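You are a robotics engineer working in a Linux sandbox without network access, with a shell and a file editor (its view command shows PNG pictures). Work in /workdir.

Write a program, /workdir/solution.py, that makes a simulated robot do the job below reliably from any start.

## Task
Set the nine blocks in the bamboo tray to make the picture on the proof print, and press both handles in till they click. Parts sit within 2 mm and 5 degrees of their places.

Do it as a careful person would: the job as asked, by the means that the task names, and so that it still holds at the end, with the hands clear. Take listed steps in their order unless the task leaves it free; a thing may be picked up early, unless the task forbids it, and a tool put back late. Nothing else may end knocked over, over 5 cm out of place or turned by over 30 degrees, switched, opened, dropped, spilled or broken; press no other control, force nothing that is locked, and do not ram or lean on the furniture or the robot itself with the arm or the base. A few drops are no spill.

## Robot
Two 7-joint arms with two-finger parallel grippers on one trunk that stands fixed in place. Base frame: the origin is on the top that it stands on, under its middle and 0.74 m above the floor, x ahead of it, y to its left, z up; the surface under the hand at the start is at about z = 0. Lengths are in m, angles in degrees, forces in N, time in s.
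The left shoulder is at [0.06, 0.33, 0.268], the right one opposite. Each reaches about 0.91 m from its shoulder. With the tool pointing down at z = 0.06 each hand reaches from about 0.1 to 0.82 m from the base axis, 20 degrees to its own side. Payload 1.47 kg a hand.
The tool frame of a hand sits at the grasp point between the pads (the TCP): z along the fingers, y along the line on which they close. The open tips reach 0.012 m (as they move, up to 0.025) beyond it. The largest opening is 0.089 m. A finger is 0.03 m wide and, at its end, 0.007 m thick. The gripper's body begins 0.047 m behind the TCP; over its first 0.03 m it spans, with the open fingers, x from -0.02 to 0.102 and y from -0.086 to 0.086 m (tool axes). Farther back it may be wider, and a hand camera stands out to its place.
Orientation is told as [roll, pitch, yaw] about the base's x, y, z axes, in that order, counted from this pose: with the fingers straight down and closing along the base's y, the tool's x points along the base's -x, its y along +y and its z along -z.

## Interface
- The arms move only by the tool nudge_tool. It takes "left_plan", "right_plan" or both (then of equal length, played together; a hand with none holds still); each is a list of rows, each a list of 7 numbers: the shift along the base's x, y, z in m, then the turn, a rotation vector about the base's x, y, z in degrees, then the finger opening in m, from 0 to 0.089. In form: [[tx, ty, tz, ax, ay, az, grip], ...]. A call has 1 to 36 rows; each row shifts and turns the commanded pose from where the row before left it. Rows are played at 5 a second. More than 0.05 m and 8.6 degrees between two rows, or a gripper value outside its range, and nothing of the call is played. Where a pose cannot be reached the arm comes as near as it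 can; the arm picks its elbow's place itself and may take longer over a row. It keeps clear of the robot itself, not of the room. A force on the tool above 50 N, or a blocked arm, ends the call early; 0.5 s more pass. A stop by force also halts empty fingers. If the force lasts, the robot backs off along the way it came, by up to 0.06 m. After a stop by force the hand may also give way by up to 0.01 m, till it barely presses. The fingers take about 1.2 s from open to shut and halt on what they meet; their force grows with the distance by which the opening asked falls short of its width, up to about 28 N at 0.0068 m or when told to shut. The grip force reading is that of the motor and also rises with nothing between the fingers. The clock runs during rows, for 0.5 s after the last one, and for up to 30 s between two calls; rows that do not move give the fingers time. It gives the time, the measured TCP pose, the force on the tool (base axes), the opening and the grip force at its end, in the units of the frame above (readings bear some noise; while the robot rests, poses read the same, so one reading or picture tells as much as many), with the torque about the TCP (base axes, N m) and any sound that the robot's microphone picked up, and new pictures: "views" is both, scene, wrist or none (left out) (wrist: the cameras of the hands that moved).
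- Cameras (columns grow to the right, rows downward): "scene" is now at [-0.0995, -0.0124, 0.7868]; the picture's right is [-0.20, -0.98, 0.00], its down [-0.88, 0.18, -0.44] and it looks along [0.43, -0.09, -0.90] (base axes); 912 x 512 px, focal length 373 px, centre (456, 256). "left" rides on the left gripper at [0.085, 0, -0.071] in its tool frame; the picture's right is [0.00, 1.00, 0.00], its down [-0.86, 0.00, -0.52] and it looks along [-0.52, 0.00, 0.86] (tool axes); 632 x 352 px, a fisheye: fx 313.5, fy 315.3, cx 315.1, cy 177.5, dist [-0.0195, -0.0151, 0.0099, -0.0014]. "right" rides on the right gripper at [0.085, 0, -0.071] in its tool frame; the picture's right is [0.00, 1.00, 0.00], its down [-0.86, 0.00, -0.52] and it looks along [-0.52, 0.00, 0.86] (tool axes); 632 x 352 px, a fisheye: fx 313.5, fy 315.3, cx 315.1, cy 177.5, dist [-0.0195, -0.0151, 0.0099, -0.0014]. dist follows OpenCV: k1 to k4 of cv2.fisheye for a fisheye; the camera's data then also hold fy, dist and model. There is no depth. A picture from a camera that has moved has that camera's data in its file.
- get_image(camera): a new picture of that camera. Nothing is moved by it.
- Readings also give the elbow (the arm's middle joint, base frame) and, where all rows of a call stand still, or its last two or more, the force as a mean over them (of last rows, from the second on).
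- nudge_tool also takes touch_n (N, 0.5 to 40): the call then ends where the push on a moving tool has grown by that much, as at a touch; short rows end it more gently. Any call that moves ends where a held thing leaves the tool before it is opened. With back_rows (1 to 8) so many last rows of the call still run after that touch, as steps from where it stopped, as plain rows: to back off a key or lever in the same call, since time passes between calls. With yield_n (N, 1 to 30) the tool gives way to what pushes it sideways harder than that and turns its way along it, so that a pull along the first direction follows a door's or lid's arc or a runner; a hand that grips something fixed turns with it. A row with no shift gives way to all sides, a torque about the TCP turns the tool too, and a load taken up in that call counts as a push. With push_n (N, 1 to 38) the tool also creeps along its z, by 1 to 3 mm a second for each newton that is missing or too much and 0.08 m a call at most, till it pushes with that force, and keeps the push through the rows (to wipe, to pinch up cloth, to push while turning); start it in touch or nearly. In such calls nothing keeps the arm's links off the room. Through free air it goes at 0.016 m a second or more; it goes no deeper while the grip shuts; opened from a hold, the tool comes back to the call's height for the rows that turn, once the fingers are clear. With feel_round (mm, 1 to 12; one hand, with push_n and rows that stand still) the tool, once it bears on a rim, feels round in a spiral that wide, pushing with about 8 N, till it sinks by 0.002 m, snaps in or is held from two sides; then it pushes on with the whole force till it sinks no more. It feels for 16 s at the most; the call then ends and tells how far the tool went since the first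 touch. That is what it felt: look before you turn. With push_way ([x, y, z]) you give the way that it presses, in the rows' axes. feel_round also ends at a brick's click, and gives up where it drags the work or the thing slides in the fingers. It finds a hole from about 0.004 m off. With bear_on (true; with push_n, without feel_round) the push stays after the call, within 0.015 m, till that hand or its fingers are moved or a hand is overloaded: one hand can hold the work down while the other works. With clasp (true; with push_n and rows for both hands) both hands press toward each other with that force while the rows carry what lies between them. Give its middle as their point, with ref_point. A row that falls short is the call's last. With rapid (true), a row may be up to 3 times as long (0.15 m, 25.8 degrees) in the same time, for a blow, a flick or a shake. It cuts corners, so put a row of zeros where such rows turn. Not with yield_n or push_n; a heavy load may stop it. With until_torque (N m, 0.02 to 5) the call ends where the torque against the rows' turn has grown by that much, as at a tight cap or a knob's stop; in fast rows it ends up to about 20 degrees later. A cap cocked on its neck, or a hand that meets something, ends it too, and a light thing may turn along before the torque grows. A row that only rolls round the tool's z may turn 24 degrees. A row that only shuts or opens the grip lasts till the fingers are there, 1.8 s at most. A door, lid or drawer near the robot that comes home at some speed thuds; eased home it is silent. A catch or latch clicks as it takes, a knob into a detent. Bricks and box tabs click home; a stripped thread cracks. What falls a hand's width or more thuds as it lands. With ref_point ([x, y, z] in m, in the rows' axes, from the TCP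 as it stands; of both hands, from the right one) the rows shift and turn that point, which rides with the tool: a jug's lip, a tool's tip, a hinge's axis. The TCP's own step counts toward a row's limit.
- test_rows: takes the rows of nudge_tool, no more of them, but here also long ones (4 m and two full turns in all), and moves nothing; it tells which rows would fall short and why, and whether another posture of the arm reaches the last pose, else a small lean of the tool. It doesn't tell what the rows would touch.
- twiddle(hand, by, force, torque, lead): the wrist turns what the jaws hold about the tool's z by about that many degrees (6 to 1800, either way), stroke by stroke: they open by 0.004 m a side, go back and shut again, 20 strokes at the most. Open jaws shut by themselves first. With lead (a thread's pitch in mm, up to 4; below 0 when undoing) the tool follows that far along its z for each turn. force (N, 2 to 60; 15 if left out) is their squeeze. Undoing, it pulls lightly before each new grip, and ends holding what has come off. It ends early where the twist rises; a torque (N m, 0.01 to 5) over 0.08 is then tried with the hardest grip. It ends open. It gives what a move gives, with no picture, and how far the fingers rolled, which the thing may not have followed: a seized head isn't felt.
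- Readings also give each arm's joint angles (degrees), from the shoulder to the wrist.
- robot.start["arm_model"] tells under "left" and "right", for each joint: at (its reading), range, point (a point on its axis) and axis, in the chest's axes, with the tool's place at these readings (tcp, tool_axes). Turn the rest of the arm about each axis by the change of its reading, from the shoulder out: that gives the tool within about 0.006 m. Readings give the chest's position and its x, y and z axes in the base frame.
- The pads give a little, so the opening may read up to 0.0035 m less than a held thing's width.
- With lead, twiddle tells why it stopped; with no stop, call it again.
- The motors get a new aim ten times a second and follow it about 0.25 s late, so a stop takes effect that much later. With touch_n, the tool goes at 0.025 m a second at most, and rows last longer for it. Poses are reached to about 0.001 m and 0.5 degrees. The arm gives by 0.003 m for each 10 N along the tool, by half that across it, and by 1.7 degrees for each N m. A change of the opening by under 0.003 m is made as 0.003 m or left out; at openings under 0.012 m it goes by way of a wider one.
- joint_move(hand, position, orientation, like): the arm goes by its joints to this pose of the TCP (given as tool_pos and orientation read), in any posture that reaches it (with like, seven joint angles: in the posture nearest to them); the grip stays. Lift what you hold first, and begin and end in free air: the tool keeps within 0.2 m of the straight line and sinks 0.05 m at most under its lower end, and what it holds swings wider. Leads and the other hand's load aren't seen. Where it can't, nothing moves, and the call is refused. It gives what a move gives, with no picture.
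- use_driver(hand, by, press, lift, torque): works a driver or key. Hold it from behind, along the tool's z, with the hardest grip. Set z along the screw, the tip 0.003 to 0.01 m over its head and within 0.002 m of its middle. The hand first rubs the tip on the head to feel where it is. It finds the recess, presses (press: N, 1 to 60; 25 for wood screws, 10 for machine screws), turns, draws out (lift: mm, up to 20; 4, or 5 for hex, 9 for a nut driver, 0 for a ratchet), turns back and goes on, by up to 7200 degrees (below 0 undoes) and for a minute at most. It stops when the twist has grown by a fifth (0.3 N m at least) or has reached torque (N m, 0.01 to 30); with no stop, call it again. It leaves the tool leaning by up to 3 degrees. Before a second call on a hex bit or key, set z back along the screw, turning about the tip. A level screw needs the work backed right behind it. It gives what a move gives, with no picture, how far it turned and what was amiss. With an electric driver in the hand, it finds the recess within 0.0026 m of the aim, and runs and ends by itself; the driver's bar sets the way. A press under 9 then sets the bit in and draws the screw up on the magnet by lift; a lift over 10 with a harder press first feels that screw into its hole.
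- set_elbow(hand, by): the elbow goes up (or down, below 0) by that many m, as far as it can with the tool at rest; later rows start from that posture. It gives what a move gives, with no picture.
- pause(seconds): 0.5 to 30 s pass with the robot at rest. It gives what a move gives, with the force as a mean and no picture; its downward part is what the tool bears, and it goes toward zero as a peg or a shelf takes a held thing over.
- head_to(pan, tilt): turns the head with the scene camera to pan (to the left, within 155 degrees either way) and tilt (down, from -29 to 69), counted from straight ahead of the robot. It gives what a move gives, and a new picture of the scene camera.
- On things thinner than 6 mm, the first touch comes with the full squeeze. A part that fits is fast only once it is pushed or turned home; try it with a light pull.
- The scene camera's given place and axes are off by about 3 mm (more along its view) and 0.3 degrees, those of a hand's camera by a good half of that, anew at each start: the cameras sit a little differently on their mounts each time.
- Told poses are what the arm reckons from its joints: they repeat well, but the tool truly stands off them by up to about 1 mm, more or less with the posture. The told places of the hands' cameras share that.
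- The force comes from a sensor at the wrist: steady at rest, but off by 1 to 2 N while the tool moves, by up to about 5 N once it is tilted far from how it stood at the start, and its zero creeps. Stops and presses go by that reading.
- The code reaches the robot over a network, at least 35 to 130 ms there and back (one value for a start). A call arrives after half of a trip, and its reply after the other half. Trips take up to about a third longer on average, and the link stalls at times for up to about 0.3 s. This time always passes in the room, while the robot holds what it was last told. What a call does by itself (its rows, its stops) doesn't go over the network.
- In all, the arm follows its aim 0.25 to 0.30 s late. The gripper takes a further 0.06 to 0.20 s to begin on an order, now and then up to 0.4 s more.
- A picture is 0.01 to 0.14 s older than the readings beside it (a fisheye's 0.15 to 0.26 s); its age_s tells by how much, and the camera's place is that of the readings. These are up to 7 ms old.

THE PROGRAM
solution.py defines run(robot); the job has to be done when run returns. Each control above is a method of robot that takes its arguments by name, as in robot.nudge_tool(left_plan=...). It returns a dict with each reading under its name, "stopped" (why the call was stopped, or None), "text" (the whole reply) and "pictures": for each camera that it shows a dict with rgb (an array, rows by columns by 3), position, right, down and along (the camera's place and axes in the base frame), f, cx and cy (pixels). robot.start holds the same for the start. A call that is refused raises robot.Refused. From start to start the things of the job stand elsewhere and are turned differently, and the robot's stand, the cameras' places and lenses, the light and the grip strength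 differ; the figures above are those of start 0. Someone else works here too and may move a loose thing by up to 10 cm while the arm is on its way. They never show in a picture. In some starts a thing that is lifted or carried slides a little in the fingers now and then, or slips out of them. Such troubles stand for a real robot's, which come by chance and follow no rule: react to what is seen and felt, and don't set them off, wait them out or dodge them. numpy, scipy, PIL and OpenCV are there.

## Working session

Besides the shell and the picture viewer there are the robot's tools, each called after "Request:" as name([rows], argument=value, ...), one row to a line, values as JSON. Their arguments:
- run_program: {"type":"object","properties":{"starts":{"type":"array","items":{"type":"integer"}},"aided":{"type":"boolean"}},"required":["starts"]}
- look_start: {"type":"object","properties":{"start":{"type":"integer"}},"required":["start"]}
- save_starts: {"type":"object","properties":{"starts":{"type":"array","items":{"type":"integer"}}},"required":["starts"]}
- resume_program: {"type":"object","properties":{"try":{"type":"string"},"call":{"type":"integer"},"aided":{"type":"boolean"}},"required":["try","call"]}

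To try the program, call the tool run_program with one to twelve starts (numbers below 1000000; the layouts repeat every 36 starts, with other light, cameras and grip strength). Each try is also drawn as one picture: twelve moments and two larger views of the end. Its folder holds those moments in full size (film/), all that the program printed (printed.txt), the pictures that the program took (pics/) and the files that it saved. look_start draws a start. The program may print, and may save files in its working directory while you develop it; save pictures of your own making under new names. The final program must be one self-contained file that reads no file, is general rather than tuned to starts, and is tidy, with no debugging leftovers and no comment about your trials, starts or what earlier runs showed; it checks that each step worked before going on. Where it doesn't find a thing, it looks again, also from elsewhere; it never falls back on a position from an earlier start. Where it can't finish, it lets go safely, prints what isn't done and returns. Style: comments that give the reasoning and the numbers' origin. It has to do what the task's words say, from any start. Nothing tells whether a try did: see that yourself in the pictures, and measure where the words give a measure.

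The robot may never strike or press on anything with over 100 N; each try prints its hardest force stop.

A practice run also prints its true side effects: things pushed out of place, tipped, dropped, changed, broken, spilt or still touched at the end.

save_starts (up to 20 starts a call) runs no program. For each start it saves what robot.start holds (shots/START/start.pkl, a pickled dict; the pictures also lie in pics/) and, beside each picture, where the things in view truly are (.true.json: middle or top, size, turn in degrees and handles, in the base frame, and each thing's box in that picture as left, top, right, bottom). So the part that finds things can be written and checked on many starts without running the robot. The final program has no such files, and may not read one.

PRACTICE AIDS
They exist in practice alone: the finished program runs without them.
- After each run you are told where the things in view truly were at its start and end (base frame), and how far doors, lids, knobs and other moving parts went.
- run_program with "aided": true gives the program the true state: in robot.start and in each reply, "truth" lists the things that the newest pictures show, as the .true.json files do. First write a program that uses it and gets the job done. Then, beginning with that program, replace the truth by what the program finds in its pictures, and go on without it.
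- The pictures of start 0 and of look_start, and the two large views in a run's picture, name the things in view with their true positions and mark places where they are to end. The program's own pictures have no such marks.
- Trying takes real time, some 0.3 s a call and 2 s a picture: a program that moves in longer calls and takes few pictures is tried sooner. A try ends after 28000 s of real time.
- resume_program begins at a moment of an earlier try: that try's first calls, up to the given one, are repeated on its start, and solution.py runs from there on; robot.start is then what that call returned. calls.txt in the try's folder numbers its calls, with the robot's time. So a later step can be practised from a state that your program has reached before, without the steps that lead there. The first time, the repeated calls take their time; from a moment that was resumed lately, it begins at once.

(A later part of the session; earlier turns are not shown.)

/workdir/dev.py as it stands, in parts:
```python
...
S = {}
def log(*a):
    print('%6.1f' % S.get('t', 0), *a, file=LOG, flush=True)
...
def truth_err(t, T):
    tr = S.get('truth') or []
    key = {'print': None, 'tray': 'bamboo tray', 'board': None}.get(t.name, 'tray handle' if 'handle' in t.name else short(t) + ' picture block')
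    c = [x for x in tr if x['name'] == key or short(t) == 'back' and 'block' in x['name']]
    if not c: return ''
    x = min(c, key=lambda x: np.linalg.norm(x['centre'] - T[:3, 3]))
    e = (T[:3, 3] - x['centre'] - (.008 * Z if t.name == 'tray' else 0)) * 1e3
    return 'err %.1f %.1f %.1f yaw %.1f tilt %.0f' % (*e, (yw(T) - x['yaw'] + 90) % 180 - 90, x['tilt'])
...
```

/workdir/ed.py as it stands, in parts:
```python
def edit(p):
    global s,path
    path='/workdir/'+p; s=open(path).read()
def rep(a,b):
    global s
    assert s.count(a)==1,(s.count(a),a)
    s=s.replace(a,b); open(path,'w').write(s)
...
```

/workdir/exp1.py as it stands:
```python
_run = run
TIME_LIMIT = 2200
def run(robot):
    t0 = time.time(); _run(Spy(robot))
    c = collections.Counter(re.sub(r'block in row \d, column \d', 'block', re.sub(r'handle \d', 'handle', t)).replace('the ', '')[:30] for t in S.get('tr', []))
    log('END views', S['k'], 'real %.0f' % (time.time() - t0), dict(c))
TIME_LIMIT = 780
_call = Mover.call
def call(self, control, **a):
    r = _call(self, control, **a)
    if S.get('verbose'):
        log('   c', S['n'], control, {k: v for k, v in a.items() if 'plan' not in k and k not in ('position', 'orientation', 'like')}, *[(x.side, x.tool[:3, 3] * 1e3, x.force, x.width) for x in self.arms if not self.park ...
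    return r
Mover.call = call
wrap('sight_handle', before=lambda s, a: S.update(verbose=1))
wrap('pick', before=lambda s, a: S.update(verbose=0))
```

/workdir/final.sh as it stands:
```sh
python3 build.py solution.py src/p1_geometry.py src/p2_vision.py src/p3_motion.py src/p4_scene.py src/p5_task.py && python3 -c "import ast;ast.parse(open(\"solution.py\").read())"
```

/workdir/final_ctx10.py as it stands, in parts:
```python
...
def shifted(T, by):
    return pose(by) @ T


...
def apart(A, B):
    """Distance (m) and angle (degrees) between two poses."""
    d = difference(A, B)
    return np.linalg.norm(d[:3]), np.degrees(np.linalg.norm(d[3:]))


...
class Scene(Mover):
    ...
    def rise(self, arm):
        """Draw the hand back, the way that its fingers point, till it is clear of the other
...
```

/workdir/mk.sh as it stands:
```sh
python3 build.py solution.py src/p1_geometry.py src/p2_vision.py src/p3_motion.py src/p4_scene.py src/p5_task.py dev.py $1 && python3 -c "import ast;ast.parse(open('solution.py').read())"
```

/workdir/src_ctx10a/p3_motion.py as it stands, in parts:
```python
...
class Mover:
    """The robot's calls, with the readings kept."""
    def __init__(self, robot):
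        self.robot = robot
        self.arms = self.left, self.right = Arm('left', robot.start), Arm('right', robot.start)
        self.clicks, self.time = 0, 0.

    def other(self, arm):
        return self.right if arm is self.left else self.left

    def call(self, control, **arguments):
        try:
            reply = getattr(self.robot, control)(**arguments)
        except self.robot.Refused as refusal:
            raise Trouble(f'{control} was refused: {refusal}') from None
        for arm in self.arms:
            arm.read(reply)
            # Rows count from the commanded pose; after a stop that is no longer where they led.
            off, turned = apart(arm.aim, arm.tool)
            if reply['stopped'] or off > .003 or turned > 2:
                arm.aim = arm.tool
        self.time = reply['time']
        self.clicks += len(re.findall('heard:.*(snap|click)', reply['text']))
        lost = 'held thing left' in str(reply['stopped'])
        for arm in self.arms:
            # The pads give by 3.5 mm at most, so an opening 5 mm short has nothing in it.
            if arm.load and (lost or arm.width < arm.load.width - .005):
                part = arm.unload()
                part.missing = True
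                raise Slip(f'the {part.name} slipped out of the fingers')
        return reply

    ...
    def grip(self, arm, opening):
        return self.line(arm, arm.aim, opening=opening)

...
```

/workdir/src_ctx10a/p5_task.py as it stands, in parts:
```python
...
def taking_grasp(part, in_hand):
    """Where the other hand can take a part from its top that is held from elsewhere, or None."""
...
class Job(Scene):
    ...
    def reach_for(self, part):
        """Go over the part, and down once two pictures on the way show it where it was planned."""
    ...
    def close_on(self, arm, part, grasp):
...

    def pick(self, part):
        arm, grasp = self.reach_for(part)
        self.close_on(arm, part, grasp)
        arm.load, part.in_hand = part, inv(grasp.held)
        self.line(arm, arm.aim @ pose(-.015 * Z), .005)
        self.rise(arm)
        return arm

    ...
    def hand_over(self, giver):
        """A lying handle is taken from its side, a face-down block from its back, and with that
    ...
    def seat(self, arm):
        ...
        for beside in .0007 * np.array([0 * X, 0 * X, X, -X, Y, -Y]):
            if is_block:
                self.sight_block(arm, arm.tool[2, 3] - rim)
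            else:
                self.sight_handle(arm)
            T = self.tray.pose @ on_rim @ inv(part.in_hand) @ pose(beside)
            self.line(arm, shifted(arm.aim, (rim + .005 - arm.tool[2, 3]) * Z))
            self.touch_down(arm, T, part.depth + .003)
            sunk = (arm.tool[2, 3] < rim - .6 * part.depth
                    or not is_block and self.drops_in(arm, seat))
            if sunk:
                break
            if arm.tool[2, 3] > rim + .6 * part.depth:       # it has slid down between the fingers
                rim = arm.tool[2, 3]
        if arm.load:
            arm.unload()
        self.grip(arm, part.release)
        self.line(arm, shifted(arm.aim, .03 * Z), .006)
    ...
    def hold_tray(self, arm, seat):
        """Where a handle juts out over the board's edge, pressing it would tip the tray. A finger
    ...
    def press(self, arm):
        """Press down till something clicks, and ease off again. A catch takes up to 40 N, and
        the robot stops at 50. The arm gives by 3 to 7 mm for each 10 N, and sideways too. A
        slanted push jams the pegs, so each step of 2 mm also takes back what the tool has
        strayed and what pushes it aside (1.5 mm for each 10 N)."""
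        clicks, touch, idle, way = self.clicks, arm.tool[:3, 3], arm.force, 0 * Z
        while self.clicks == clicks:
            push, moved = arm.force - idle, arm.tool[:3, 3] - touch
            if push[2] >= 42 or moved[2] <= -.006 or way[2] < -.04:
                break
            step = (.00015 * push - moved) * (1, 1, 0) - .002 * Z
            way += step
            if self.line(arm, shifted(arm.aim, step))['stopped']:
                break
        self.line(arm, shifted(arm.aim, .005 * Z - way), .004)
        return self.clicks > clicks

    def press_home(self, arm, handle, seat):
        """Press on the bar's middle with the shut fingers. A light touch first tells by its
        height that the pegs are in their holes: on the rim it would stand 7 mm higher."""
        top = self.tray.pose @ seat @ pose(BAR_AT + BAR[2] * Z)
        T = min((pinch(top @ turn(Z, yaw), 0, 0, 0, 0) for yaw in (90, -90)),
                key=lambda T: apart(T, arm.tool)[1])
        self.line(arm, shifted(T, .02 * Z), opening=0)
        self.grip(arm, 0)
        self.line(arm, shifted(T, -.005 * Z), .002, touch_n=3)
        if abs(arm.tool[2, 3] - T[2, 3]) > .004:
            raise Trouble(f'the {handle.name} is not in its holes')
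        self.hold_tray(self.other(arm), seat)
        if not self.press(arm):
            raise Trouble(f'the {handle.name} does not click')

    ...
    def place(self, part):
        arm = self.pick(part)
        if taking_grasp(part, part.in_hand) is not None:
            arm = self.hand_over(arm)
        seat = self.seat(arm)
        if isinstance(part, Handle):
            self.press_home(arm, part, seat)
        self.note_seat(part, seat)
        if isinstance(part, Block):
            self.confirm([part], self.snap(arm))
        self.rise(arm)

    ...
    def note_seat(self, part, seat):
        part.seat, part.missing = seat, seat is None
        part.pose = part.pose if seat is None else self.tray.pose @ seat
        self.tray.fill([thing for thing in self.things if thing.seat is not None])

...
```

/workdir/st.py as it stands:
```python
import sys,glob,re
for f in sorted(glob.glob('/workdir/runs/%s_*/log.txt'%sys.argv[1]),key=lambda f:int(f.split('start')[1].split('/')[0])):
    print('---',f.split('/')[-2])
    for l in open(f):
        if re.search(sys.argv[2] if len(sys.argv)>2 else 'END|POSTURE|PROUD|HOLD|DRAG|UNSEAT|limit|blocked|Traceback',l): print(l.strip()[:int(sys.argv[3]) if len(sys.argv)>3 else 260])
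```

```bash
cd /workdir; cat > solution.py <<'E'
def run(robot):
    s = robot.start
    print(s['time'], s['left_tool_pos'], s['left_ft_force'], s['left_grip_width'], [l for l in s['text'].split('\n') if 'heard' in l], s['stopped'])
    print([(t['centre'], t['tilt']) for t in s.get('truth', []) if 'handle' in t['name']])
E
```

```text
(no output)
```

Request:
resume_program(try="030_start146", call=468, aided=true)

```text
start 146: the program ran to its end; ended at 682 s after 0 calls; force stops 0; side effects: pic handle1 is still touched; picture: runs/038_start146/film.png
truly, at the start (base frame, m): bamboo tray middle [0.321, -0.129, 0.019], turned -90.0 degrees; blue picture block middle [0.445, -0.404, 0.015], turned -133.0 degrees; white picture block middle [0.388, 0.128, 0.017], turned -90.0 degrees; yellow picture block middle [0.465, 0.16, 0.012], turned -101.0 degrees; green picture block middle [0.173, -0.275, 0.013], turned 23.0 degrees; red picture block middle [0.356, 0.214, 0.017], turned 11.0 degrees; orange picture block middle [0.233, 0.128, 0.017], turned 79.0 degrees; teal picture block middle [0.34, -0.498, 0.012], turned -75.0 degrees; purple picture block middle [0.323, 0.042, 0.017], turned -113.0 degrees; pink picture block middle [0.089, 0.056, 0.006], turned 46.0 degrees; tray handle middle [0.494, -0.321, 0.007], turned 92.0 degrees; tray handle middle [0.216, -0.447, 0.018], turned -173.0 degrees; proof print middle [0.607, -0.062, 0.133], turned -97.0 degrees; picture work board middle [0.316, -0.129, 0.011], turned -90.0 degrees
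truly, at the end (base frame, m): bamboo tray middle [0.321, -0.129, 0.019], turned -90.0 degrees; blue picture block middle [0.381, -0.07, 0.029], turned -91.0 degrees; white picture block middle [0.381, -0.13, 0.029], turned -90.0 degrees; yellow picture block middle [0.38, -0.189, 0.029], turned -90.0 degrees; green picture block middle [0.322, -0.07, 0.029], turned -91.0 degrees; red picture block middle [0.32, -0.129, 0.029], turned -90.0 degrees; orange picture block middle [0.321, -0.189, 0.029], turned -90.0 degrees; teal picture block middle [0.261, -0.069, 0.029], turned -90.0 degrees; purple picture block middle [0.261, -0.128, 0.029], turned -89.0 degrees; pink picture block middle [0.26, -0.189, 0.029], turned -90.0 degrees; tray handle middle [0.494, -0.321, 0.007], turned 92.0 degrees; tray handle middle [0.322, -0.021, 0.042], turned -90.0 degrees; picture work board middle [0.316, -0.129, 0.011], turned -90.0 degrees; proof print middle [0.607, -0.062, 0.133], turned -97.0 degrees
682.2 [0.3425, -0.0207, 0.0735] [0.3, -0.4, 0.9] 0.0139 [] stopped in row 12 (left hand): the force on the tool changed by as much as was asked; the commanded pose now lies on the row's line, as far along as the tool got
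[([0.494, -0.321, 0.007], 90), ([0.322, -0.021, 0.042], 1)]
```

Request:
resume_program(try="030_start146", call=473, aided=true)

```text
start 146: the program ran to its end; ended at 690 s after 0 calls; force stops 0; side effects: none; picture: runs/039_start146/film.png
truly, at the start (base frame, m): bamboo tray middle [0.321, -0.129, 0.019], turned -90.0 degrees; blue picture block middle [0.445, -0.404, 0.015], turned -133.0 degrees; white picture block middle [0.388, 0.128, 0.017], turned -90.0 degrees; yellow picture block middle [0.465, 0.16, 0.012], turned -101.0 degrees; green picture block middle [0.173, -0.275, 0.013], turned 23.0 degrees; red picture block middle [0.356, 0.214, 0.017], turned 11.0 degrees; orange picture block middle [0.233, 0.128, 0.017], turned 79.0 degrees; teal picture block middle [0.34, -0.498, 0.012], turned -75.0 degrees; purple picture block middle [0.323, 0.042, 0.017], turned -113.0 degrees; pink picture block middle [0.089, 0.056, 0.006], turned 46.0 degrees; tray handle middle [0.494, -0.321, 0.007], turned 92.0 degrees; tray handle middle [0.216, -0.447, 0.018], turned -173.0 degrees; proof print middle [0.607, -0.062, 0.133], turned -97.0 degrees; picture work board middle [0.316, -0.129, 0.011], turned -90.0 degrees
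truly, at the end (base frame, m): bamboo tray middle [0.321, -0.129, 0.019], turned -90.0 degrees; blue picture block middle [0.381, -0.07, 0.029], turned -91.0 degrees; white picture block middle [0.381, -0.13, 0.029], turned -90.0 degrees; yellow picture block middle [0.38, -0.189, 0.029], turned -90.0 degrees; green picture block middle [0.322, -0.07, 0.029], turned -91.0 degrees; red picture block middle [0.32, -0.129, 0.029], turned -90.0 degrees; orange picture block middle [0.321, -0.189, 0.029], turned -90.0 degrees; teal picture block middle [0.261, -0.069, 0.029], turned -90.0 degrees; purple picture block middle [0.261, -0.128, 0.029], turned -89.0 degrees; pink picture block middle [0.26, -0.189, 0.029], turned -90.0 degrees; tray handle middle [0.494, -0.321, 0.007], turned 92.0 degrees; tray handle middle [0.322, -0.021, 0.041], turned -90.0 degrees; picture work board middle [0.316, -0.129, 0.011], turned -90.0 degrees; proof print middle [0.607, -0.062, 0.133], turned -97.0 degrees
690.1 [0.3205, -0.0208, 0.0885] [0.5, -0.7, 0.0] 0.0 ['heard: snap'] stopped in row 12 (left hand): the force on the tool changed by as much as was asked; the commanded pose now lies on the row's line, as far along as the tool got
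[([0.494, -0.321, 0.007], 90), ([0.322, -0.021, 0.041], 0)]
```

```bash
cd /workdir; cat runs/*/log.txt | grep -o "heard: [a-z ,]*" | sort | uniq -c; echo; for d in runs/02[5-9]_*; do [ -f $d/log.txt ] && grep -c "heard: snap" $d/log.txt; done | sort | uniq -c; grep -h "heard: snap" runs/02[7-9]_*/log.txt | awk '{print $(NF-3), $NF}' | tr -d ']' | awk '{a=$1>$2?$1:$2; print int(a/5)*5}' | sort -n | uniq -c; grep -n "class Handle" -A40 src/p2_vision.py | head -70
cat > solution.py <<'E'
import numpy as np
def run(robot):
    s = robot.start
    for side in ('left', 'right'):
        print(side, s['time'], s[side + '_tool_pos'], s[side + '_orientation'], s[side + '_ft_force'], s[side + '_grip_width'])
    side = min(('left', 'right'), key=lambda a: s[a + '_tool_pos'][2])
    def show(r): print(r[side + '_tool_pos'], r[side + '_ft_force'], r[side + '_torque'], r[side + '_grip_width'], [t['centre'] for t in r.get('truth', []) if 'tray' in t['name']])
    show(robot.pause(seconds=1))
    for k in range(6):
        robot.nudge_tool(**{side + '_plan': [[0, 0, .001, 0, 0, 0, .002]]})
        show(robot.pause(seconds=.5))
E
```

```text
    154 heard: snap
     13 heard: thud

     12 0
     36 2
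      6 5
     24 10
     23 15
     19 20
629:class Handle(Thing):
630-    """A dark brown bar on two posts; its light pegs hardly stand out from wood."""
631-    rounding, heart = .0015, BAR_AT
632-    sure, kept = .5, .36     # lower, as its quality is a product of two shares
633-    width, depth, release = 2 * BAR[0], PEG_LENGTH, .028
634-
635-    def __init__(self, number):
636-        brown = [(BAR_AT, BAR)] + [(np.array([0, y, POST_Z]), POST) for y in (-HOLE_Y, HOLE_Y)]
637-        pegs = [((0, y, HANDLE_FOOT + PEG_LENGTH / 2), np.array([PEG_R, PEG_R, PEG_LENGTH / 2]))
638-                for y in (-HOLE_Y, HOLE_Y)]
639-        edges = [box_marks(middle, half - self.rounding, .003, BRIGHTER) for middle, half in brown]
640-        super().__init__(f'handle {number}', [(pose(at), half) for at, half in brown + pegs],
641-                         np.vstack(edges))
642-        self.seats = [flat(x, 0, POST[2] - POST_Z, yaw)
643-                      for x in (-HOLE_X, HOLE_X) for yaw in (0, 180)]
644-
645-    def showing(self, T, eye):
646-        """Only its outline shows: edges with the face beyond turned away, and no part behind."""
647-        eye = apply(inv(T), eye)
648-        points, facing, across, _, beyond = self.marks.transpose(1, 0, 2)
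649-        ray = unit(points - eye)
650-        side = unit(facing * np.abs((across * ray).sum(1, keepdims=True))
651-                    + across * np.abs((facing * ray).sum(1, keepdims=True)))
652-        past = points + (self.rounding + .0015) * side
653-        return (((facing * ray).sum(1) < 0) & ((beyond * ray).sum(1) > 0)
654-                & ~Solids(self.boxes[:3]).hide(eye, eye + 2 * (past - eye)))
655-
656-    def guesses(self, view, top):
657-        """Brown bars, each taken as a handle's at all the ways in which it can lie or stand."""
658-        def stencil(yaw):
659-            x, y, _ = np.abs(stencil_points(.070, yaw)).transpose(2, 0, 1)
660-            between_posts = (np.abs(x - .021) < .005) & (y < .028)
661-            past_ends = (x < .01) & (np.abs(y - .065) < .004)
662-            return contrast_stencil((x < BAR[0]) & (y < BAR[1]), between_posts | past_ends)
663-
664-        brown, found = brownness(blurred(top.rgb, .7)), []
665-        for score, at in top.peaks(brown, stencil, range(0, 180, 6), 4, .025):
666-            for roll in (90, -90, 0, 180) * (score > .25):
667-                T = pose(R=at[:3, :3]) @ turn(Y, roll) @ pose(-BAR_AT)
668-                height = BOARD[2] - apply(T, self.outline[:, :3])[:, 2].min()
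669-                found.append(shifted(T, view.at_height(at[:3, 3], height)))
```

Request:
resume_program(try="030_start146", call=573, aided=true)

```text
start 146: the program ran to its end; ended at 843 s after 13 calls; force stops 0; side effects: pic handle1 is still touched; picture: runs/040_start146/film.png
truly, at the start (base frame, m): bamboo tray middle [0.321, -0.129, 0.019], turned -90.0 degrees; blue picture block middle [0.445, -0.404, 0.015], turned -133.0 degrees; white picture block middle [0.388, 0.128, 0.017], turned -90.0 degrees; yellow picture block middle [0.465, 0.16, 0.012], turned -101.0 degrees; green picture block middle [0.173, -0.275, 0.013], turned 23.0 degrees; red picture block middle [0.356, 0.214, 0.017], turned 11.0 degrees; orange picture block middle [0.233, 0.128, 0.017], turned 79.0 degrees; teal picture block middle [0.34, -0.498, 0.012], turned -75.0 degrees; purple picture block middle [0.323, 0.042, 0.017], turned -113.0 degrees; pink picture block middle [0.089, 0.056, 0.006], turned 46.0 degrees; tray handle middle [0.494, -0.321, 0.007], turned 92.0 degrees; tray handle middle [0.216, -0.447, 0.018], turned -173.0 degrees; proof print middle [0.607, -0.062, 0.133], turned -97.0 degrees; picture work board middle [0.316, -0.129, 0.011], turned -90.0 degrees
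truly, at the end (base frame, m): bamboo tray middle [0.322, -0.125, 0.03], turned -90.0 degrees; blue picture block middle [0.383, -0.067, 0.045], turned -91.0 degrees; white picture block middle [0.382, -0.127, 0.04], turned -90.0 degrees; yellow picture block middle [0.382, -0.186, 0.034], turned -90.0 degrees; green picture block middle [0.323, -0.067, 0.045], turned -91.0 degrees; red picture block middle [0.322, -0.125, 0.04], turned -90.0 degrees; orange picture block middle [0.322, -0.186, 0.034], turned -90.0 degrees; teal picture block middle [0.262, -0.066, 0.045], turned -90.0 degrees; purple picture block middle [0.262, -0.125, 0.04], turned -89.0 degrees; pink picture block middle [0.262, -0.186, 0.034], turned -90.0 degrees; tray handle middle [0.321, -0.235, 0.042], turned 90.0 degrees; tray handle middle [0.323, -0.02, 0.062], turned -90.0 degrees; picture work board middle [0.316, -0.129, 0.011], turned -90.0 degrees; proof print middle [0.607, -0.062, 0.133], turned -97.0 degrees; white printed t-shirt middle [0.236, 0.566, 0.024], its own corners (two of the hem, then the upper outer ends) [[0.229, 0.595, 0.001], [0.217, 0.573, 0.001], [0.259, 0.516, 0.001], [0.155, 0.582, 0.007]], the middle of its top edge [0.297, 0.566, 0.01], 23% lying open
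left 829.5 [0.2706, 0.3588, 0.3998] [-0.1, 0.1, 90.0] [0.8, -0.7, -0.3] 0.0
right 829.5 [0.3368, -0.02, 0.0897] [-0.5, 0.0, 179.7] [0.3, -0.9, -5.2] 0.0144
[0.3368, -0.0201, 0.09] [0.1, -1.0, -5.7] [0.53, -0.05, -0.02] 0.0149 [[0.322, -0.126, 0.027], [0.321, -0.235, 0.042], [0.323, -0.02, 0.056]]
[0.337, -0.0199, 0.0906] [0.3, -0.6, -5.4] [0.52, -0.03, -0.01] 0.0149 [[0.322, -0.126, 0.027], [0.321, -0.235, 0.042], [0.323, -0.019, 0.057]]
[0.3368, -0.0201, 0.0914] [0.2, -1.1, -5.4] [0.56, 0.0, -0.02] 0.0149 [[0.322, -0.126, 0.028], [0.321, -0.235, 0.042], [0.323, -0.02, 0.058]]
[0.3371, -0.0201, 0.0921] [0.4, -0.7, -5.4] [0.55, -0.03, 0.01] 0.0149 [[0.322, -0.125, 0.028], [0.321, -0.235, 0.042], [0.323, -0.019, 0.058]]
[0.3371, -0.0207, 0.0937] [0.3, -0.3, -5.2] [0.53, -0.03, 0.01] 0.0149 [[0.322, -0.126, 0.029], [0.321, -0.235, 0.042], [0.323, -0.02, 0.06]]
[0.3369, -0.0205, 0.0944] [0.4, -0.9, -5.4] [0.54, 0.02, 0.0] 0.0149 [[0.322, -0.126, 0.029], [0.321, -0.235, 0.042], [0.323, -0.02, 0.061]]
[0.337, -0.0203, 0.0958] [0.5, -0.5, -5.3] [0.52, 0.02, 0.02] 0.0149 [[0.322, -0.125, 0.03], [0.321, -0.235, 0.042], [0.323, -0.02, 0.062]]
```

```bash
cd /workdir; cat > e11.py <<'E'
import sys; sys.path.insert(0, '.')
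from ed import *
edit('src/p3_motion.py')
rep("self.clicks, self.time = 0, 0.", "self.clicked, self.time = False, 0.")
rep("self.clicks += len(re.findall('heard:.*(snap|click)', reply['text']))",
    "self.clicked |= bool(re.search('heard:.*(snap|click)', reply['text']))")
edit('src/p5_task.py')
rep('''    def pick(self, part):
        arm, grasp = self.reach_for(part)
        self.close_on(arm, part, grasp)
        arm.load''', '''    def holds_fast(self, arm, handle, idle):
        """A handle that stands in the tray may have caught unheard, and must not be carried off
        with it. A light pull tells: a loose one weighs 0.3 N, the full tray over 5 N."""
        for seat in handle.seats:
            off, turned = apart(self.tray.pose @ seat, handle.pose)
            if off < .012 and turned < 15:
                self.line(arm, shifted(arm.aim, .004 * Z), .002)
                if arm.force[2] < idle[2] - 2.5:
                    self.line(arm, shifted(arm.aim, -.004 * Z), .002)
                    self.note_seat(handle, seat)
        return handle.seat is not None

    def pick(self, part):
        """Returns the arm that has lifted it, or None if it proves to be home already."""
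        arm, grasp = self.reach_for(part)
        idle = arm.force
        self.close_on(arm, part, grasp)
        if part in self.handles and self.holds_fast(arm, part, idle):
            self.grip(arm, part.release)
            self.rise(arm)
            return None
        arm.load''')
rep('''            sunk = (arm.tool[2, 3] < rim - .6 * part.depth
''', '''            sunk = (self.clicked or arm.tool[2, 3] < rim - .6 * part.depth
''')
rep('''        clicks, touch, idle, way = self.clicks, arm.tool[:3, 3], arm.force, 0 * Z
        while self.clicks == clicks:''', '''        touch, idle, way = arm.tool[:3, 3], arm.force, 0 * Z
        while not self.clicked:''')
rep('''        return self.clicks > clicks
''', '')
rep('''        self.hold_tray(self.other(arm), seat)
        if not self.press(arm):
''', '''        if not self.clicked:
            self.hold_tray(self.other(arm), seat)
            self.press(arm)
        if not self.clicked:
''')
rep('''        arm = self.pick(part)
        if taking_grasp(part, part.in_hand) is not None:
            arm = self.hand_over(arm)
''', '''        if not (arm := self.pick(part)):
            return
        if taking_grasp(part, part.in_hand) is not None:
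            arm = self.hand_over(arm)
        self.clicked = False         # a weak catch may take at the first light touch
''')
E
python3 e11.py; diff src_ctx10a/p5_task.py src/p5_task.py; diff src_ctx10a/p3_motion.py src/p3_motion.py; grep -n "clicks" src/* dev.py
cat exp0.py > exp1.py; cat >> exp1.py <<'E'
# test: the first handle's click is not heard; the second handle's first press is skipped
_call = Mover.call
def call(self, control, **a):
    r = _call(self, control, **a)
    if self.clicked and not S.get('deaf_done'):
        self.clicked = False; S['was_deaf'] = 1
    return r
Mover.call = call
_press = Job.press
def press(self, arm):
    if S.get('was_deaf') and S.get('deaf_done') and not S.get('skipped'):
        S['skipped'] = 1; log('  SKIP PRESS'); return
    _press(self, arm)
    S['deaf_done'] = 1
Job.press = press
_hf = Job.holds_fast
def hf(self, arm, handle, idle):
    _l = self.line
    def line(*a, **k):
        r = _l(*a, **k); log('  PULL', arm.force - idle, truth_err(handle, handle.pose)); return r
    self.line = line
    r = _hf(self, arm, handle, idle); del self.line
    log('  FAST', r); return r
Job.holds_fast = hf
E
sh mk.sh exp1.py
```

```text
255a256,267
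>     def holds_fast(self, arm, handle, idle):
>         """A handle that stands in the tray may have caught unheard, and must not be carried off
>         with it. A light pull tells: a loose one weighs 0.3 N, the full tray over 5 N."""
>         for seat in handle.seats:
>             off, turned = apart(self.tray.pose @ seat, handle.pose)
>             if off < .012 and turned < 15:
>                 self.line(arm, shifted(arm.aim, .004 * Z), .002)
>                 if arm.force[2] < idle[2] - 2.5:
>                     self.line(arm, shifted(arm.aim, -.004 * Z), .002)
>                     self.note_seat(handle, seat)
>         return handle.seat is not None
> 
256a269
>         """Returns the arm that has lifted it, or None if it proves to be home already."""
257a271
>         idle = arm.force
258a273,276
>         if part in self.handles and self.holds_fast(arm, part, idle):
>             self.grip(arm, part.release)
>             self.rise(arm)
>             return None
443c461
<             sunk = (arm.tool[2, 3] < rim - .6 * part.depth
---
>             sunk = (self.clicked or arm.tool[2, 3] < rim - .6 * part.depth
472,473c490,491
<         clicks, touch, idle, way = self.clicks, arm.tool[:3, 3], arm.force, 0 * Z
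<         while self.clicks == clicks:
---
>         touch, idle, way = arm.tool[:3, 3], arm.force, 0 * Z
>         while not self.clicked:
482d499
<         return self.clicks > clicks
495,496c512,515
<         self.hold_tray(self.other(arm), seat)
<         if not self.press(arm):
---
>         if not self.clicked:
>             self.hold_tray(self.other(arm), seat)
>             self.press(arm)
>         if not self.clicked:
501c520,521
<         arm = self.pick(part)
---
>         if not (arm := self.pick(part)):
>             return
503a524
>         self.clicked = False         # a weak catch may take at the first light touch
190c190
<         self.clicks, self.time = 0, 0.
---
>         self.clicked, self.time = False, 0.
207c207
<         self.clicks += len(re.findall('heard:.*(snap|click)', reply['text']))
---
>         self.clicked |= bool(re.search('heard:.*(snap|click)', reply['text']))
src/p1_geometry.py:9:4. Each handle is set in its holes and pressed till it clicks. One that lies on its side is first
src/p5_task.py:486:        """Press down till something clicks, and ease off again. A catch takes up to 40 N, and
```

Request:
run_program(starts=[146,2,7,21], aided=true)

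```text
start 146: the program ran to its end; ended at 1115 s after 718 calls; force stops 0; side effects: none; picture: runs/041_start146/film.png
truly, at the start (base frame, m): bamboo tray middle [0.321, -0.129, 0.019], turned -90.0 degrees; blue picture block middle [0.445, -0.404, 0.015], turned -133.0 degrees; white picture block middle [0.388, 0.128, 0.017], turned -90.0 degrees; yellow picture block middle [0.465, 0.16, 0.012], turned -101.0 degrees; green picture block middle [0.173, -0.275, 0.013], turned 23.0 degrees; red picture block middle [0.356, 0.214, 0.017], turned 11.0 degrees; orange picture block middle [0.233, 0.128, 0.017], turned 79.0 degrees; teal picture block middle [0.34, -0.498, 0.012], turned -75.0 degrees; purple picture block middle [0.323, 0.042, 0.017], turned -113.0 degrees; pink picture block middle [0.089, 0.056, 0.006], turned 46.0 degrees; tray handle middle [0.494, -0.321, 0.007], turned 92.0 degrees; tray handle middle [0.216, -0.447, 0.018], turned -173.0 degrees; proof print middle [0.607, -0.062, 0.133], turned -97.0 degrees; picture work board middle [0.316, -0.129, 0.011], turned -90.0 degrees
truly, at the end (base frame, m): bamboo tray middle [0.321, -0.129, 0.019], turned -90.0 degrees; blue picture block middle [0.381, -0.07, 0.029], turned -90.0 degrees; white picture block middle [0.381, -0.129, 0.029], turned -90.0 degrees; yellow picture block middle [0.381, -0.19, 0.029], turned -90.0 degrees; green picture block middle [0.322, -0.068, 0.029], turned -90.0 degrees; red picture block middle [0.32, -0.129, 0.029], turned -91.0 degrees; orange picture block middle [0.32, -0.189, 0.029], turned -90.0 degrees; teal picture block middle [0.261, -0.069, 0.029], turned -91.0 degrees; purple picture block middle [0.261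, -0.128, 0.029], turned -90.0 degrees; pink picture block middle [0.26, -0.189, 0.029], turned -90.0 degrees; tray handle middle [0.32, -0.237, 0.041], turned -90.0 degrees; tray handle middle [0.322, -0.021, 0.041], turned -90.0 degrees; white printed t-shirt middle [0.236, 0.566, 0.024], its own corners (two of the hem, then the upper outer ends) [[0.229, 0.595, 0.001], [0.217, 0.573, 0.001], [0.259, 0.516, 0.001], [0.155, 0.582, 0.007]], the middle of its top edge [0.297, 0.566, 0.01], 23% lying open
Done: the nine blocks make the picture, and both handles have clicked home.

start 2: the program ran to its end; ended at 1108 s after 693 calls; force stops 0; side effects: none; picture: runs/041_start2/film.png
truly, at the start (base frame, m): bamboo tray middle [0.321, -0.129, 0.019], turned -90.0 degrees; blue picture block middle [0.445, -0.404, 0.015], turned -133.0 degrees; white picture block middle [0.388, 0.128, 0.017], turned -90.0 degrees; yellow picture block middle [0.465, 0.16, 0.012], turned -101.0 degrees; green picture block middle [0.173, -0.275, 0.013], turned 23.0 degrees; red picture block middle [0.356, 0.214, 0.017], turned 11.0 degrees; orange picture block middle [0.233, 0.128, 0.017], turned 79.0 degrees; teal picture block middle [0.34, -0.498, 0.012], turned -75.0 degrees; purple picture block middle [0.323, 0.042, 0.017], turned -113.0 degrees; pink picture block middle [0.089, 0.056, 0.006], turned 46.0 degrees; tray handle middle [0.494, -0.321, 0.007], turned 92.0 degrees; tray handle middle [0.216, -0.447, 0.018], turned -173.0 degrees; picture work board middle [0.316, -0.129, 0.011], turned -90.0 degrees; proof print middle [0.607, -0.062, 0.133], turned -97.0 degrees
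truly, at the end (base frame, m): bamboo tray middle [0.321, -0.129, 0.019], turned -90.0 degrees; blue picture block middle [0.382, -0.069, 0.029], turned -90.0 degrees; white picture block middle [0.381, -0.13, 0.029], turned -90.0 degrees; yellow picture block middle [0.381, -0.189, 0.029], turned -91.0 degrees; green picture block middle [0.321, -0.069, 0.029], turned -90.0 degrees; red picture block middle [0.321, -0.129, 0.029], turned -90.0 degrees; orange picture block middle [0.321, -0.189, 0.029], turned -90.0 degrees; teal picture block middle [0.261, -0.068, 0.029], turned -90.0 degrees; purple picture block middle [0.261, -0.129, 0.029], turned -90.0 degrees; pink picture block middle [0.261, -0.189, 0.029], turned -90.0 degrees; tray handle middle [0.32, -0.237, 0.041], turned -90.0 degrees; tray handle middle [0.322, -0.021, 0.041], turned -90.0 degrees
Done: the nine blocks make the picture, and both handles have clicked home.

start 7: the program ran to its end; ended at 1097 s after 702 calls; force stops 0; side effects: none; picture: runs/041_start7/film.png
truly, at the start (base frame, m): bamboo tray middle [0.326, -0.027, 0.019], turned -90.0 degrees; blue picture block middle [0.332, -0.392, 0.013], turned 171.0 degrees; white picture block middle [0.255, 0.321, 0.017], turned -48.0 degrees; yellow picture block middle [0.43, 0.199, 0.017], turned -119.0 degrees; green picture block middle [0.188, -0.294, 0.015], turned 15.0 degrees; red picture block middle [0.353, 0.313, 0.017], turned 145.0 degrees; orange picture block middle [0.216, 0.232, 0.017], turned 76.0 degrees; teal picture block middle [0.434, -0.195, 0.017], turned -162.0 degrees; purple picture block middle [0.088, 0.147, 0.006], turned -13.0 degrees; pink picture block middle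 [0.334, 0.198, 0.017], turned 144.0 degrees; tray handle middle [0.147, -0.162, 0.007], turned 4.0 degrees; tray handle middle [0.402, -0.299, 0.018], turned -177.0 degrees; proof print middle [0.59, 0.016, 0.133], turned -88.0 degrees; picture work board middle [0.321, -0.027, 0.011], turned -90.0 degrees; white printed t-shirt middle [0.236, 0.665, 0.024], its own corners (two of the hem, then the upper outer ends) [[0.229, 0.695, 0.001], [0.217, 0.673, 0.001], [0.26, 0.616, 0.001], [0.156, 0.681, 0.007]], the middle of its top edge [0.297, 0.666, 0.01], 23% lying open
truly, at the end (base frame, m): bamboo tray middle [0.326, -0.026, 0.019], turned -90.0 degrees; blue picture block middle [0.386, 0.034, 0.029], turned -90.0 degrees; white picture block middle [0.386, -0.027, 0.029], turned -90.0 degrees; yellow picture block middle [0.385, -0.087, 0.029], turned -90.0 degrees; green picture block middle [0.326, 0.034, 0.029], turned -90.0 degrees; red picture block middle [0.326, -0.026, 0.029], turned -91.0 degrees; orange picture block middle [0.326, -0.086, 0.029], turned -90.0 degrees; teal picture block middle [0.267, 0.034, 0.029], turned -90.0 degrees; purple picture block middle [0.266, -0.026, 0.029], turned -90.0 degrees; pink picture block middle [0.266, -0.086, 0.029], turned -90.0 degrees; tray handle middle [0.326, 0.082, 0.041], turned -90.0 degrees; tray handle middle [0.325, -0.134, 0.041], turned 90.0 degrees
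Done: the nine blocks make the picture, and both handles have clicked home.

start 21: the program ran to its end; ended at 1052 s after 694 calls; force stops 0; side effects: none; picture: runs/041_start21/film.png
truly, at the start (base frame, m): bamboo tray middle [0.345, 0.131, 0.019], turned -87.0 degrees; blue picture block middle [0.131, -0.027, 0.006], turned 111.0 degrees; white picture block middle [0.025, 0.159, 0.006], turned 22.0 degrees; yellow picture block middle [0.182, 0.407, 0.013], turned 64.0 degrees; green picture block middle [0.241, -0.059, 0.017], turned 150.0 degrees; red picture block middle [0.311, 0.497, 0.013], turned 62.0 degrees; orange picture block middle [0.48, 0.39, 0.012], turned -47.0 degrees; teal picture block middle [0.326, -0.241, 0.012], turned -162.0 degrees; purple picture block middle [0.408, 0.458, 0.017], turned -81.0 degrees; pink picture block middle [0.302, 0.332, 0.017], turned -164.0 degrees; tray handle middle [0.367, -0.084, 0.018], turned -84.0 degrees; tray handle middle [0.425, -0.266, 0.007], turned 133.0 degrees; proof print middle [0.619, 0.101, 0.133], turned -88.0 degrees; picture work board middle [0.34, 0.131, 0.011], turned -87.0 degrees; white printed t-shirt middle [0.236, 0.766, 0.024], its own corners (two of the hem, then the upper outer ends) [[0.228, 0.795, 0.001], [0.217, 0.773, 0.001], [0.259, 0.716, 0.001], [0.155, 0.782, 0.007]], the middle of its top edge [0.297, 0.766, 0.01], 23% lying open
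truly, at the end (base frame, m): bamboo tray middle [0.346, 0.131, 0.019], turned -87.0 degrees; blue picture block middle [0.403, 0.194, 0.029], turned -87.0 degrees; white picture block middle [0.406, 0.133, 0.029], turned -87.0 degrees; yellow picture block middle [0.409, 0.073, 0.029], turned -87.0 degrees; green picture block middle [0.343, 0.191, 0.029], turned -88.0 degrees; red picture block middle [0.346, 0.131, 0.029], turned -87.0 degrees; orange picture block middle [0.349, 0.071, 0.029], turned -87.0 degrees; teal picture block middle [0.282, 0.187, 0.029], turned -87.0 degrees; purple picture block middle [0.286, 0.128, 0.029], turned -86.0 degrees; pink picture block middle [0.289, 0.067, 0.029], turned -87.0 degrees; tray handle middle [0.34, 0.238, 0.041], turned -87.0 degrees; tray handle middle [0.351, 0.023, 0.041], turned -87.0 degrees
Done: the nine blocks make the picture, and both handles have clicked home.
```

```bash
cd /workdir; python3 st.py 041 'PULL|FAST|SKIP|TROUBLE|heard|SEAT handle|PICK handle|END' 170
```

```text
--- 041_start2
183.8   TROUBLE joint_move was refused: it found no way there; nothing moved
203.8   TROUBLE the block in row 2, column 1 slipped out of the fingers
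668.8 == PICK handle 2
695.8   FAST False
740.0   TROUBLE joint_move was refused: it found no way there; nothing moved
790.6   CALL 507 nudge_tool ['heard: snap'] None [0.3229, -0.0202, 0.0878] [0.2718, -0.0896, 0.122] [-3.3, 4.5, 17.4] [-0.6, -0.1, -0.7]
799.1   TROUBLE the handle 2 does not click
800.2 == PICK handle 1
828.2   FAST False
904.6   SKIP PRESS
904.6   TROUBLE the handle 1 does not click
905.7 == PICK handle 1
931.0   PULL [ 0.1 -0.1 -0.2] err 5.6 -0.4 -4.9 yaw 0.4 tilt 0
931.0   FAST False
972.8   CALL 623 nudge_tool ['heard: snap'] None [0.3388, -0.1434, 0.1118] [0.3209, -0.2375, 0.0876] [-0.7, 1.8, 1.1] [-3.6, -0.5, 16.5]
974.1   SEAT handle 1 err 0.2 -0.3 -1.0 yaw -0.3 tilt 0
975.2 == PICK handle 2
998.4   PULL [-0.1 -0.7 -4.2] err -1.5 0.1 -0.9 yaw -0.2 tilt 1
999.7   PULL [-0.4  0.8 -0.2] err -1.5 0.1 1.1 yaw -0.2 tilt 0
999.7   SEAT handle 2 err 0.3 0.3 0.0 yaw -0.3 tilt 0
999.7   FAST True
1107.7 END views 82 real 1529 {'joint_move was refused: it fou': 2, 'block slipped out of fingers': 1, 'handle does not click': 2}
--- 041_start7
15.1   TROUBLE the right arm has no posture for it
201.2   TROUBLE joint_move was refused: it found no way there; nothing moved
209.3   TROUBLE the left arm did not come out as planned
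662.7 == PICK handle 2
684.4   FAST False
740.6   TROUBLE joint_move was refused: it found no way there; nothing moved
771.8   CALL 504 nudge_tool ['heard: snap'] None [0.3244, 0.0827, 0.0872] [0.2735, 0.0135, 0.122] [-3.2, 1.4, 15.9] [-0.4, 0.1, -0.5]
778.9   TROUBLE the handle 2 does not click
780.0 == PICK handle 2
780.0   TROUBLE joint_move was refused: it found no way there; nothing moved
813.4   PULL [ 0.8 -1.3 -4.3] err 7.3 0.2 -3.7 yaw -0.0 tilt 1
814.6   PULL [-0.5  3.2  0. ] err 6.3 -0.8 -0.7 yaw -0.0 tilt 0
814.6   SEAT handle 2 err 0.5 -1.1 -1.6 yaw -0.2 tilt 0
814.6   FAST True
817.2 == PICK handle 1
839.3   FAST False
921.7   SKIP PRESS
921.7   TROUBLE the handle 1 does not click
922.8 == PICK handle 1
943.7   PULL [ 0.   0.  -0.5] err 0.4 -0.3 -5.3 yaw -0.4 tilt 0
943.7   FAST False
984.4   CALL 644 nudge_tool ['heard: snap'] None [0.3071, -0.0441, 0.1119] [0.3249, -0.1336, 0.0874] [-0.1, -0.3, -1.1] [-4.8, -0.4, 12.6]
985.6   SEAT handle 1 err -0.1 -0.2 -1.2 yaw -0.2 tilt 0
1097.2 END views 84 real 1522 {'right arm has no posture for i': 1, 'joint_move was refused: it fou': 3, 'left arm did not come out as p': 1, 'handle does not click': 2}
--- 041_start21
635.4 == PICK handle 1
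662.4   FAST False
708.8   TROUBLE joint_move was refused: it found no way there; nothing moved
736.7   CALL 498 nudge_tool ['heard: snap'] None [0.3488, 0.0235, 0.0874] [0.3018, -0.047, 0.1248] [-2.2, 0.8, 12.1] [-0.7, 0.2, 0.0]
745.5   TROUBLE the handle 1 does not click
746.6 == PICK handle 1
769.4   PULL [ 0.1  0.2 -4.1] err -0.6 0.6 -3.0 yaw -0.2 tilt 1
770.6   PULL [ 0.3 -2.5 -1.7] err -1.6 -0.4 -0.0 yaw -0.2 tilt 0
770.6   SEAT handle 1 err -0.4 -0.1 -1.0 yaw -0.1 tilt 0
770.6   FAST True
773.3 == PICK handle 2
791.1   FAST False
870.4   SKIP PRESS
870.4   TROUBLE the handle 2 does not click
871.5 == PICK handle 2
896.6   PULL [-0.5 -0.2 -0.6] err -0.2 -0.1 -6.4 yaw -0.4 tilt 0
896.6   FAST False
939.1   CALL 635 nudge_tool ['heard: snap'] None [0.3409, 0.2384, 0.0873] [0.3942, 0.1733, 0.1211] [-0.6, -0.2, 9.3] [0.4, -0.7, -0.5]
940.4   SEAT handle 2 err 1.0 0.4 -1.1 yaw -0.5 tilt 0
1052.4 END views 82 real 1461 {'joint_move was refused: it fou': 1, 'handle does not click': 2}
--- 041_start146
382.4   TROUBLE the block in row 1, column 3 slipped out of the fingers
462.2   TROUBLE the block in row 1, column 3 slipped out of the fingers
536.2   TROUBLE the block in row 2, column 1 slipped out of the fingers
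538.4   TROUBLE the left arm was stopped on its way: stopped (left hand): the held thing left the tool; the commanded pose is now the measured one
679.4 == PICK handle 2
691.1   TROUBLE joint_move was refused: it found no way there; nothing moved
708.8   FAST False
770.7   TROUBLE joint_move was refused: it found no way there; nothing moved
797.3   CALL 523 nudge_tool ['heard: snap'] None [0.32, -0.021, 0.0875] [0.2689, -0.0912, 0.1231] [-1.1, 1.5, 7.9] [0.3, -0.4, 0.2]
807.2   TROUBLE the handle 2 does not click
808.2 == PICK handle 1
834.4   FAST False
914.5   SKIP PRESS
914.5   TROUBLE the handle 1 does not click
917.9 == PICK handle 1
942.2   PULL [-0.1 -0.3 -0.3] err 7.9 0.5 -4.7 yaw 0.2 tilt 0
942.2   FAST False
984.8   CALL 648 nudge_tool ['heard: snap'] None [0.3407, -0.1406, 0.113] [0.3223, -0.2375, 0.0875] [0.7, -0.4, -0.5] [-1.4, -2.2, 21.2]
986.2   SEAT handle 1 err 1.7 0.4 -0.8 yaw -0.7 tilt 0
987.2 == PICK handle 2
1010.0   PULL [ 0.4 -0.6 -4.2] err 0.9 1.1 -1.5 yaw -0.3 tilt 0
1011.2   PULL [-0.3 -0.1 -0.9] err -0.1 1.1 0.5 yaw -0.3 tilt 0
1011.2   SEAT handle 2 err -0.8 1.5 -0.4 yaw -0.7 tilt 0
1011.2   FAST True
1115.2 END views 89 real 1564 {'block slipped out of fingers': 3, 'left arm was stopped on its wa': 1, 'joint_move was refused: it fou': 2, 'handle does not click': 2}
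```

```bash
cd /workdir; cat > e12.py <<'E'
import sys; sys.path.insert(0, '.')
from ed import *
edit('src/p5_task.py')
rep("a loose one weighs 0.3 N, the full tray over 5 N.", "a loose one weighs 0.3 N, the full tray bears down with 4 N.")
rep("if off < .012 and turned < 15:", "if off < .025 and turned < 25:")
E
python3 e12.py; sh final.sh; awk 'length > 100' solution.py; md5sum solution.py; wc -l solution.py; sed -n '/def holds_fast/,/def fit_load/p' solution.py; sed -n '/def press(self/,/def confirm/p' solution.py; python3 -m pyflakes solution.py 2>&1 | head; rm -rf src_ctx11; cp -r src src_ctx11; cp solution.py final_ctx11.py
```

```text
55df436cc44164bc88c8ec9ceeb8e874  solution.py
2357 solution.py
    def holds_fast(self, arm, handle, idle):
        """A handle that stands in the tray may have caught unheard, and must not be carried off
        with it. A light pull tells: a loose one weighs 0.3 N, the full tray bears down with 4 N."""
        for seat in handle.seats:
            off, turned = apart(self.tray.pose @ seat, handle.pose)
            if off < .025 and turned < 25:
                self.line(arm, shifted(arm.aim, .004 * Z), .002)
                if arm.force[2] < idle[2] - 2.5:
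                    self.line(arm, shifted(arm.aim, -.004 * Z), .002)
                    self.note_seat(handle, seat)
        return handle.seat is not None

    def pick(self, part):
        """Returns the arm that has lifted it, or None if it proves to be home already."""
        arm, grasp = self.reach_for(part)
        idle = arm.force
        self.close_on(arm, part, grasp)
        if part in self.handles and self.holds_fast(arm, part, idle):
            self.grip(arm, part.release)
            self.rise(arm)
            return None
        arm.load, part.in_hand = part, inv(grasp.held)
        self.line(arm, arm.aim @ pose(-.015 * Z), .005)
        self.rise(arm)
        return arm

    def fit_load(self, arm, *views):
    def press(self, arm):
        """Press down till something clicks, and ease off again. A catch takes up to 40 N, and
        the robot stops at 50. The arm gives by 3 to 7 mm for each 10 N, and sideways too. A
        slanted push jams the pegs, so each step of 2 mm also takes back what the tool has
        strayed and what pushes it aside (1.5 mm for each 10 N)."""
        touch, idle, way = arm.tool[:3, 3], arm.force, 0 * Z
        while not self.clicked:
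            push, moved = arm.force - idle, arm.tool[:3, 3] - touch
            if push[2] >= 42 or moved[2] <= -.006 or way[2] < -.04:
                break
            step = (.00015 * push - moved) * (1, 1, 0) - .002 * Z
            way += step
            if self.line(arm, shifted(arm.aim, step))['stopped']:
                break
        self.line(arm, shifted(arm.aim, .005 * Z - way), .004)

    def press_home(self, arm, handle, seat):
        """Press on the bar's middle with the shut fingers. A light touch first tells by its
        height that the pegs are in their holes: on the rim it would stand 7 mm higher."""
        top = self.tray.pose @ seat @ pose(BAR_AT + BAR[2] * Z)
        T = min((pinch(top @ turn(Z, yaw), 0, 0, 0, 0) for yaw in (90, -90)),
                key=lambda T: apart(T, arm.tool)[1])
        self.line(arm, shifted(T, .02 * Z), opening=0)
        self.grip(arm, 0)
        self.line(arm, shifted(T, -.005 * Z), .002, touch_n=3)
        if abs(arm.tool[2, 3] - T[2, 3]) > .004:
            raise Trouble(f'the {handle.name} is not in its holes')
        if not self.clicked:
            self.hold_tray(self.other(arm), seat)
            self.press(arm)
        if not self.clicked:
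            raise Trouble(f'the {handle.name} does not click')

    # -- one part, from where it lies to where it belongs ---------------------------------
    def place(self, part):
        if not (arm := self.pick(part)):
            return
        if taking_grasp(part, part.in_hand) is not None:
            arm = self.hand_over(arm)
        self.clicked = False         # a weak catch may take at the first light touch
        seat = self.seat(arm)
        if isinstance(part, Handle):
            self.press_home(arm, part, seat)
        self.note_seat(part, seat)
        if isinstance(part, Block):
            self.confirm([part], self.snap(arm))
        self.rise(arm)

    def confirm(self, blocks, view=None):
python3.13: No module named pyflakes
```

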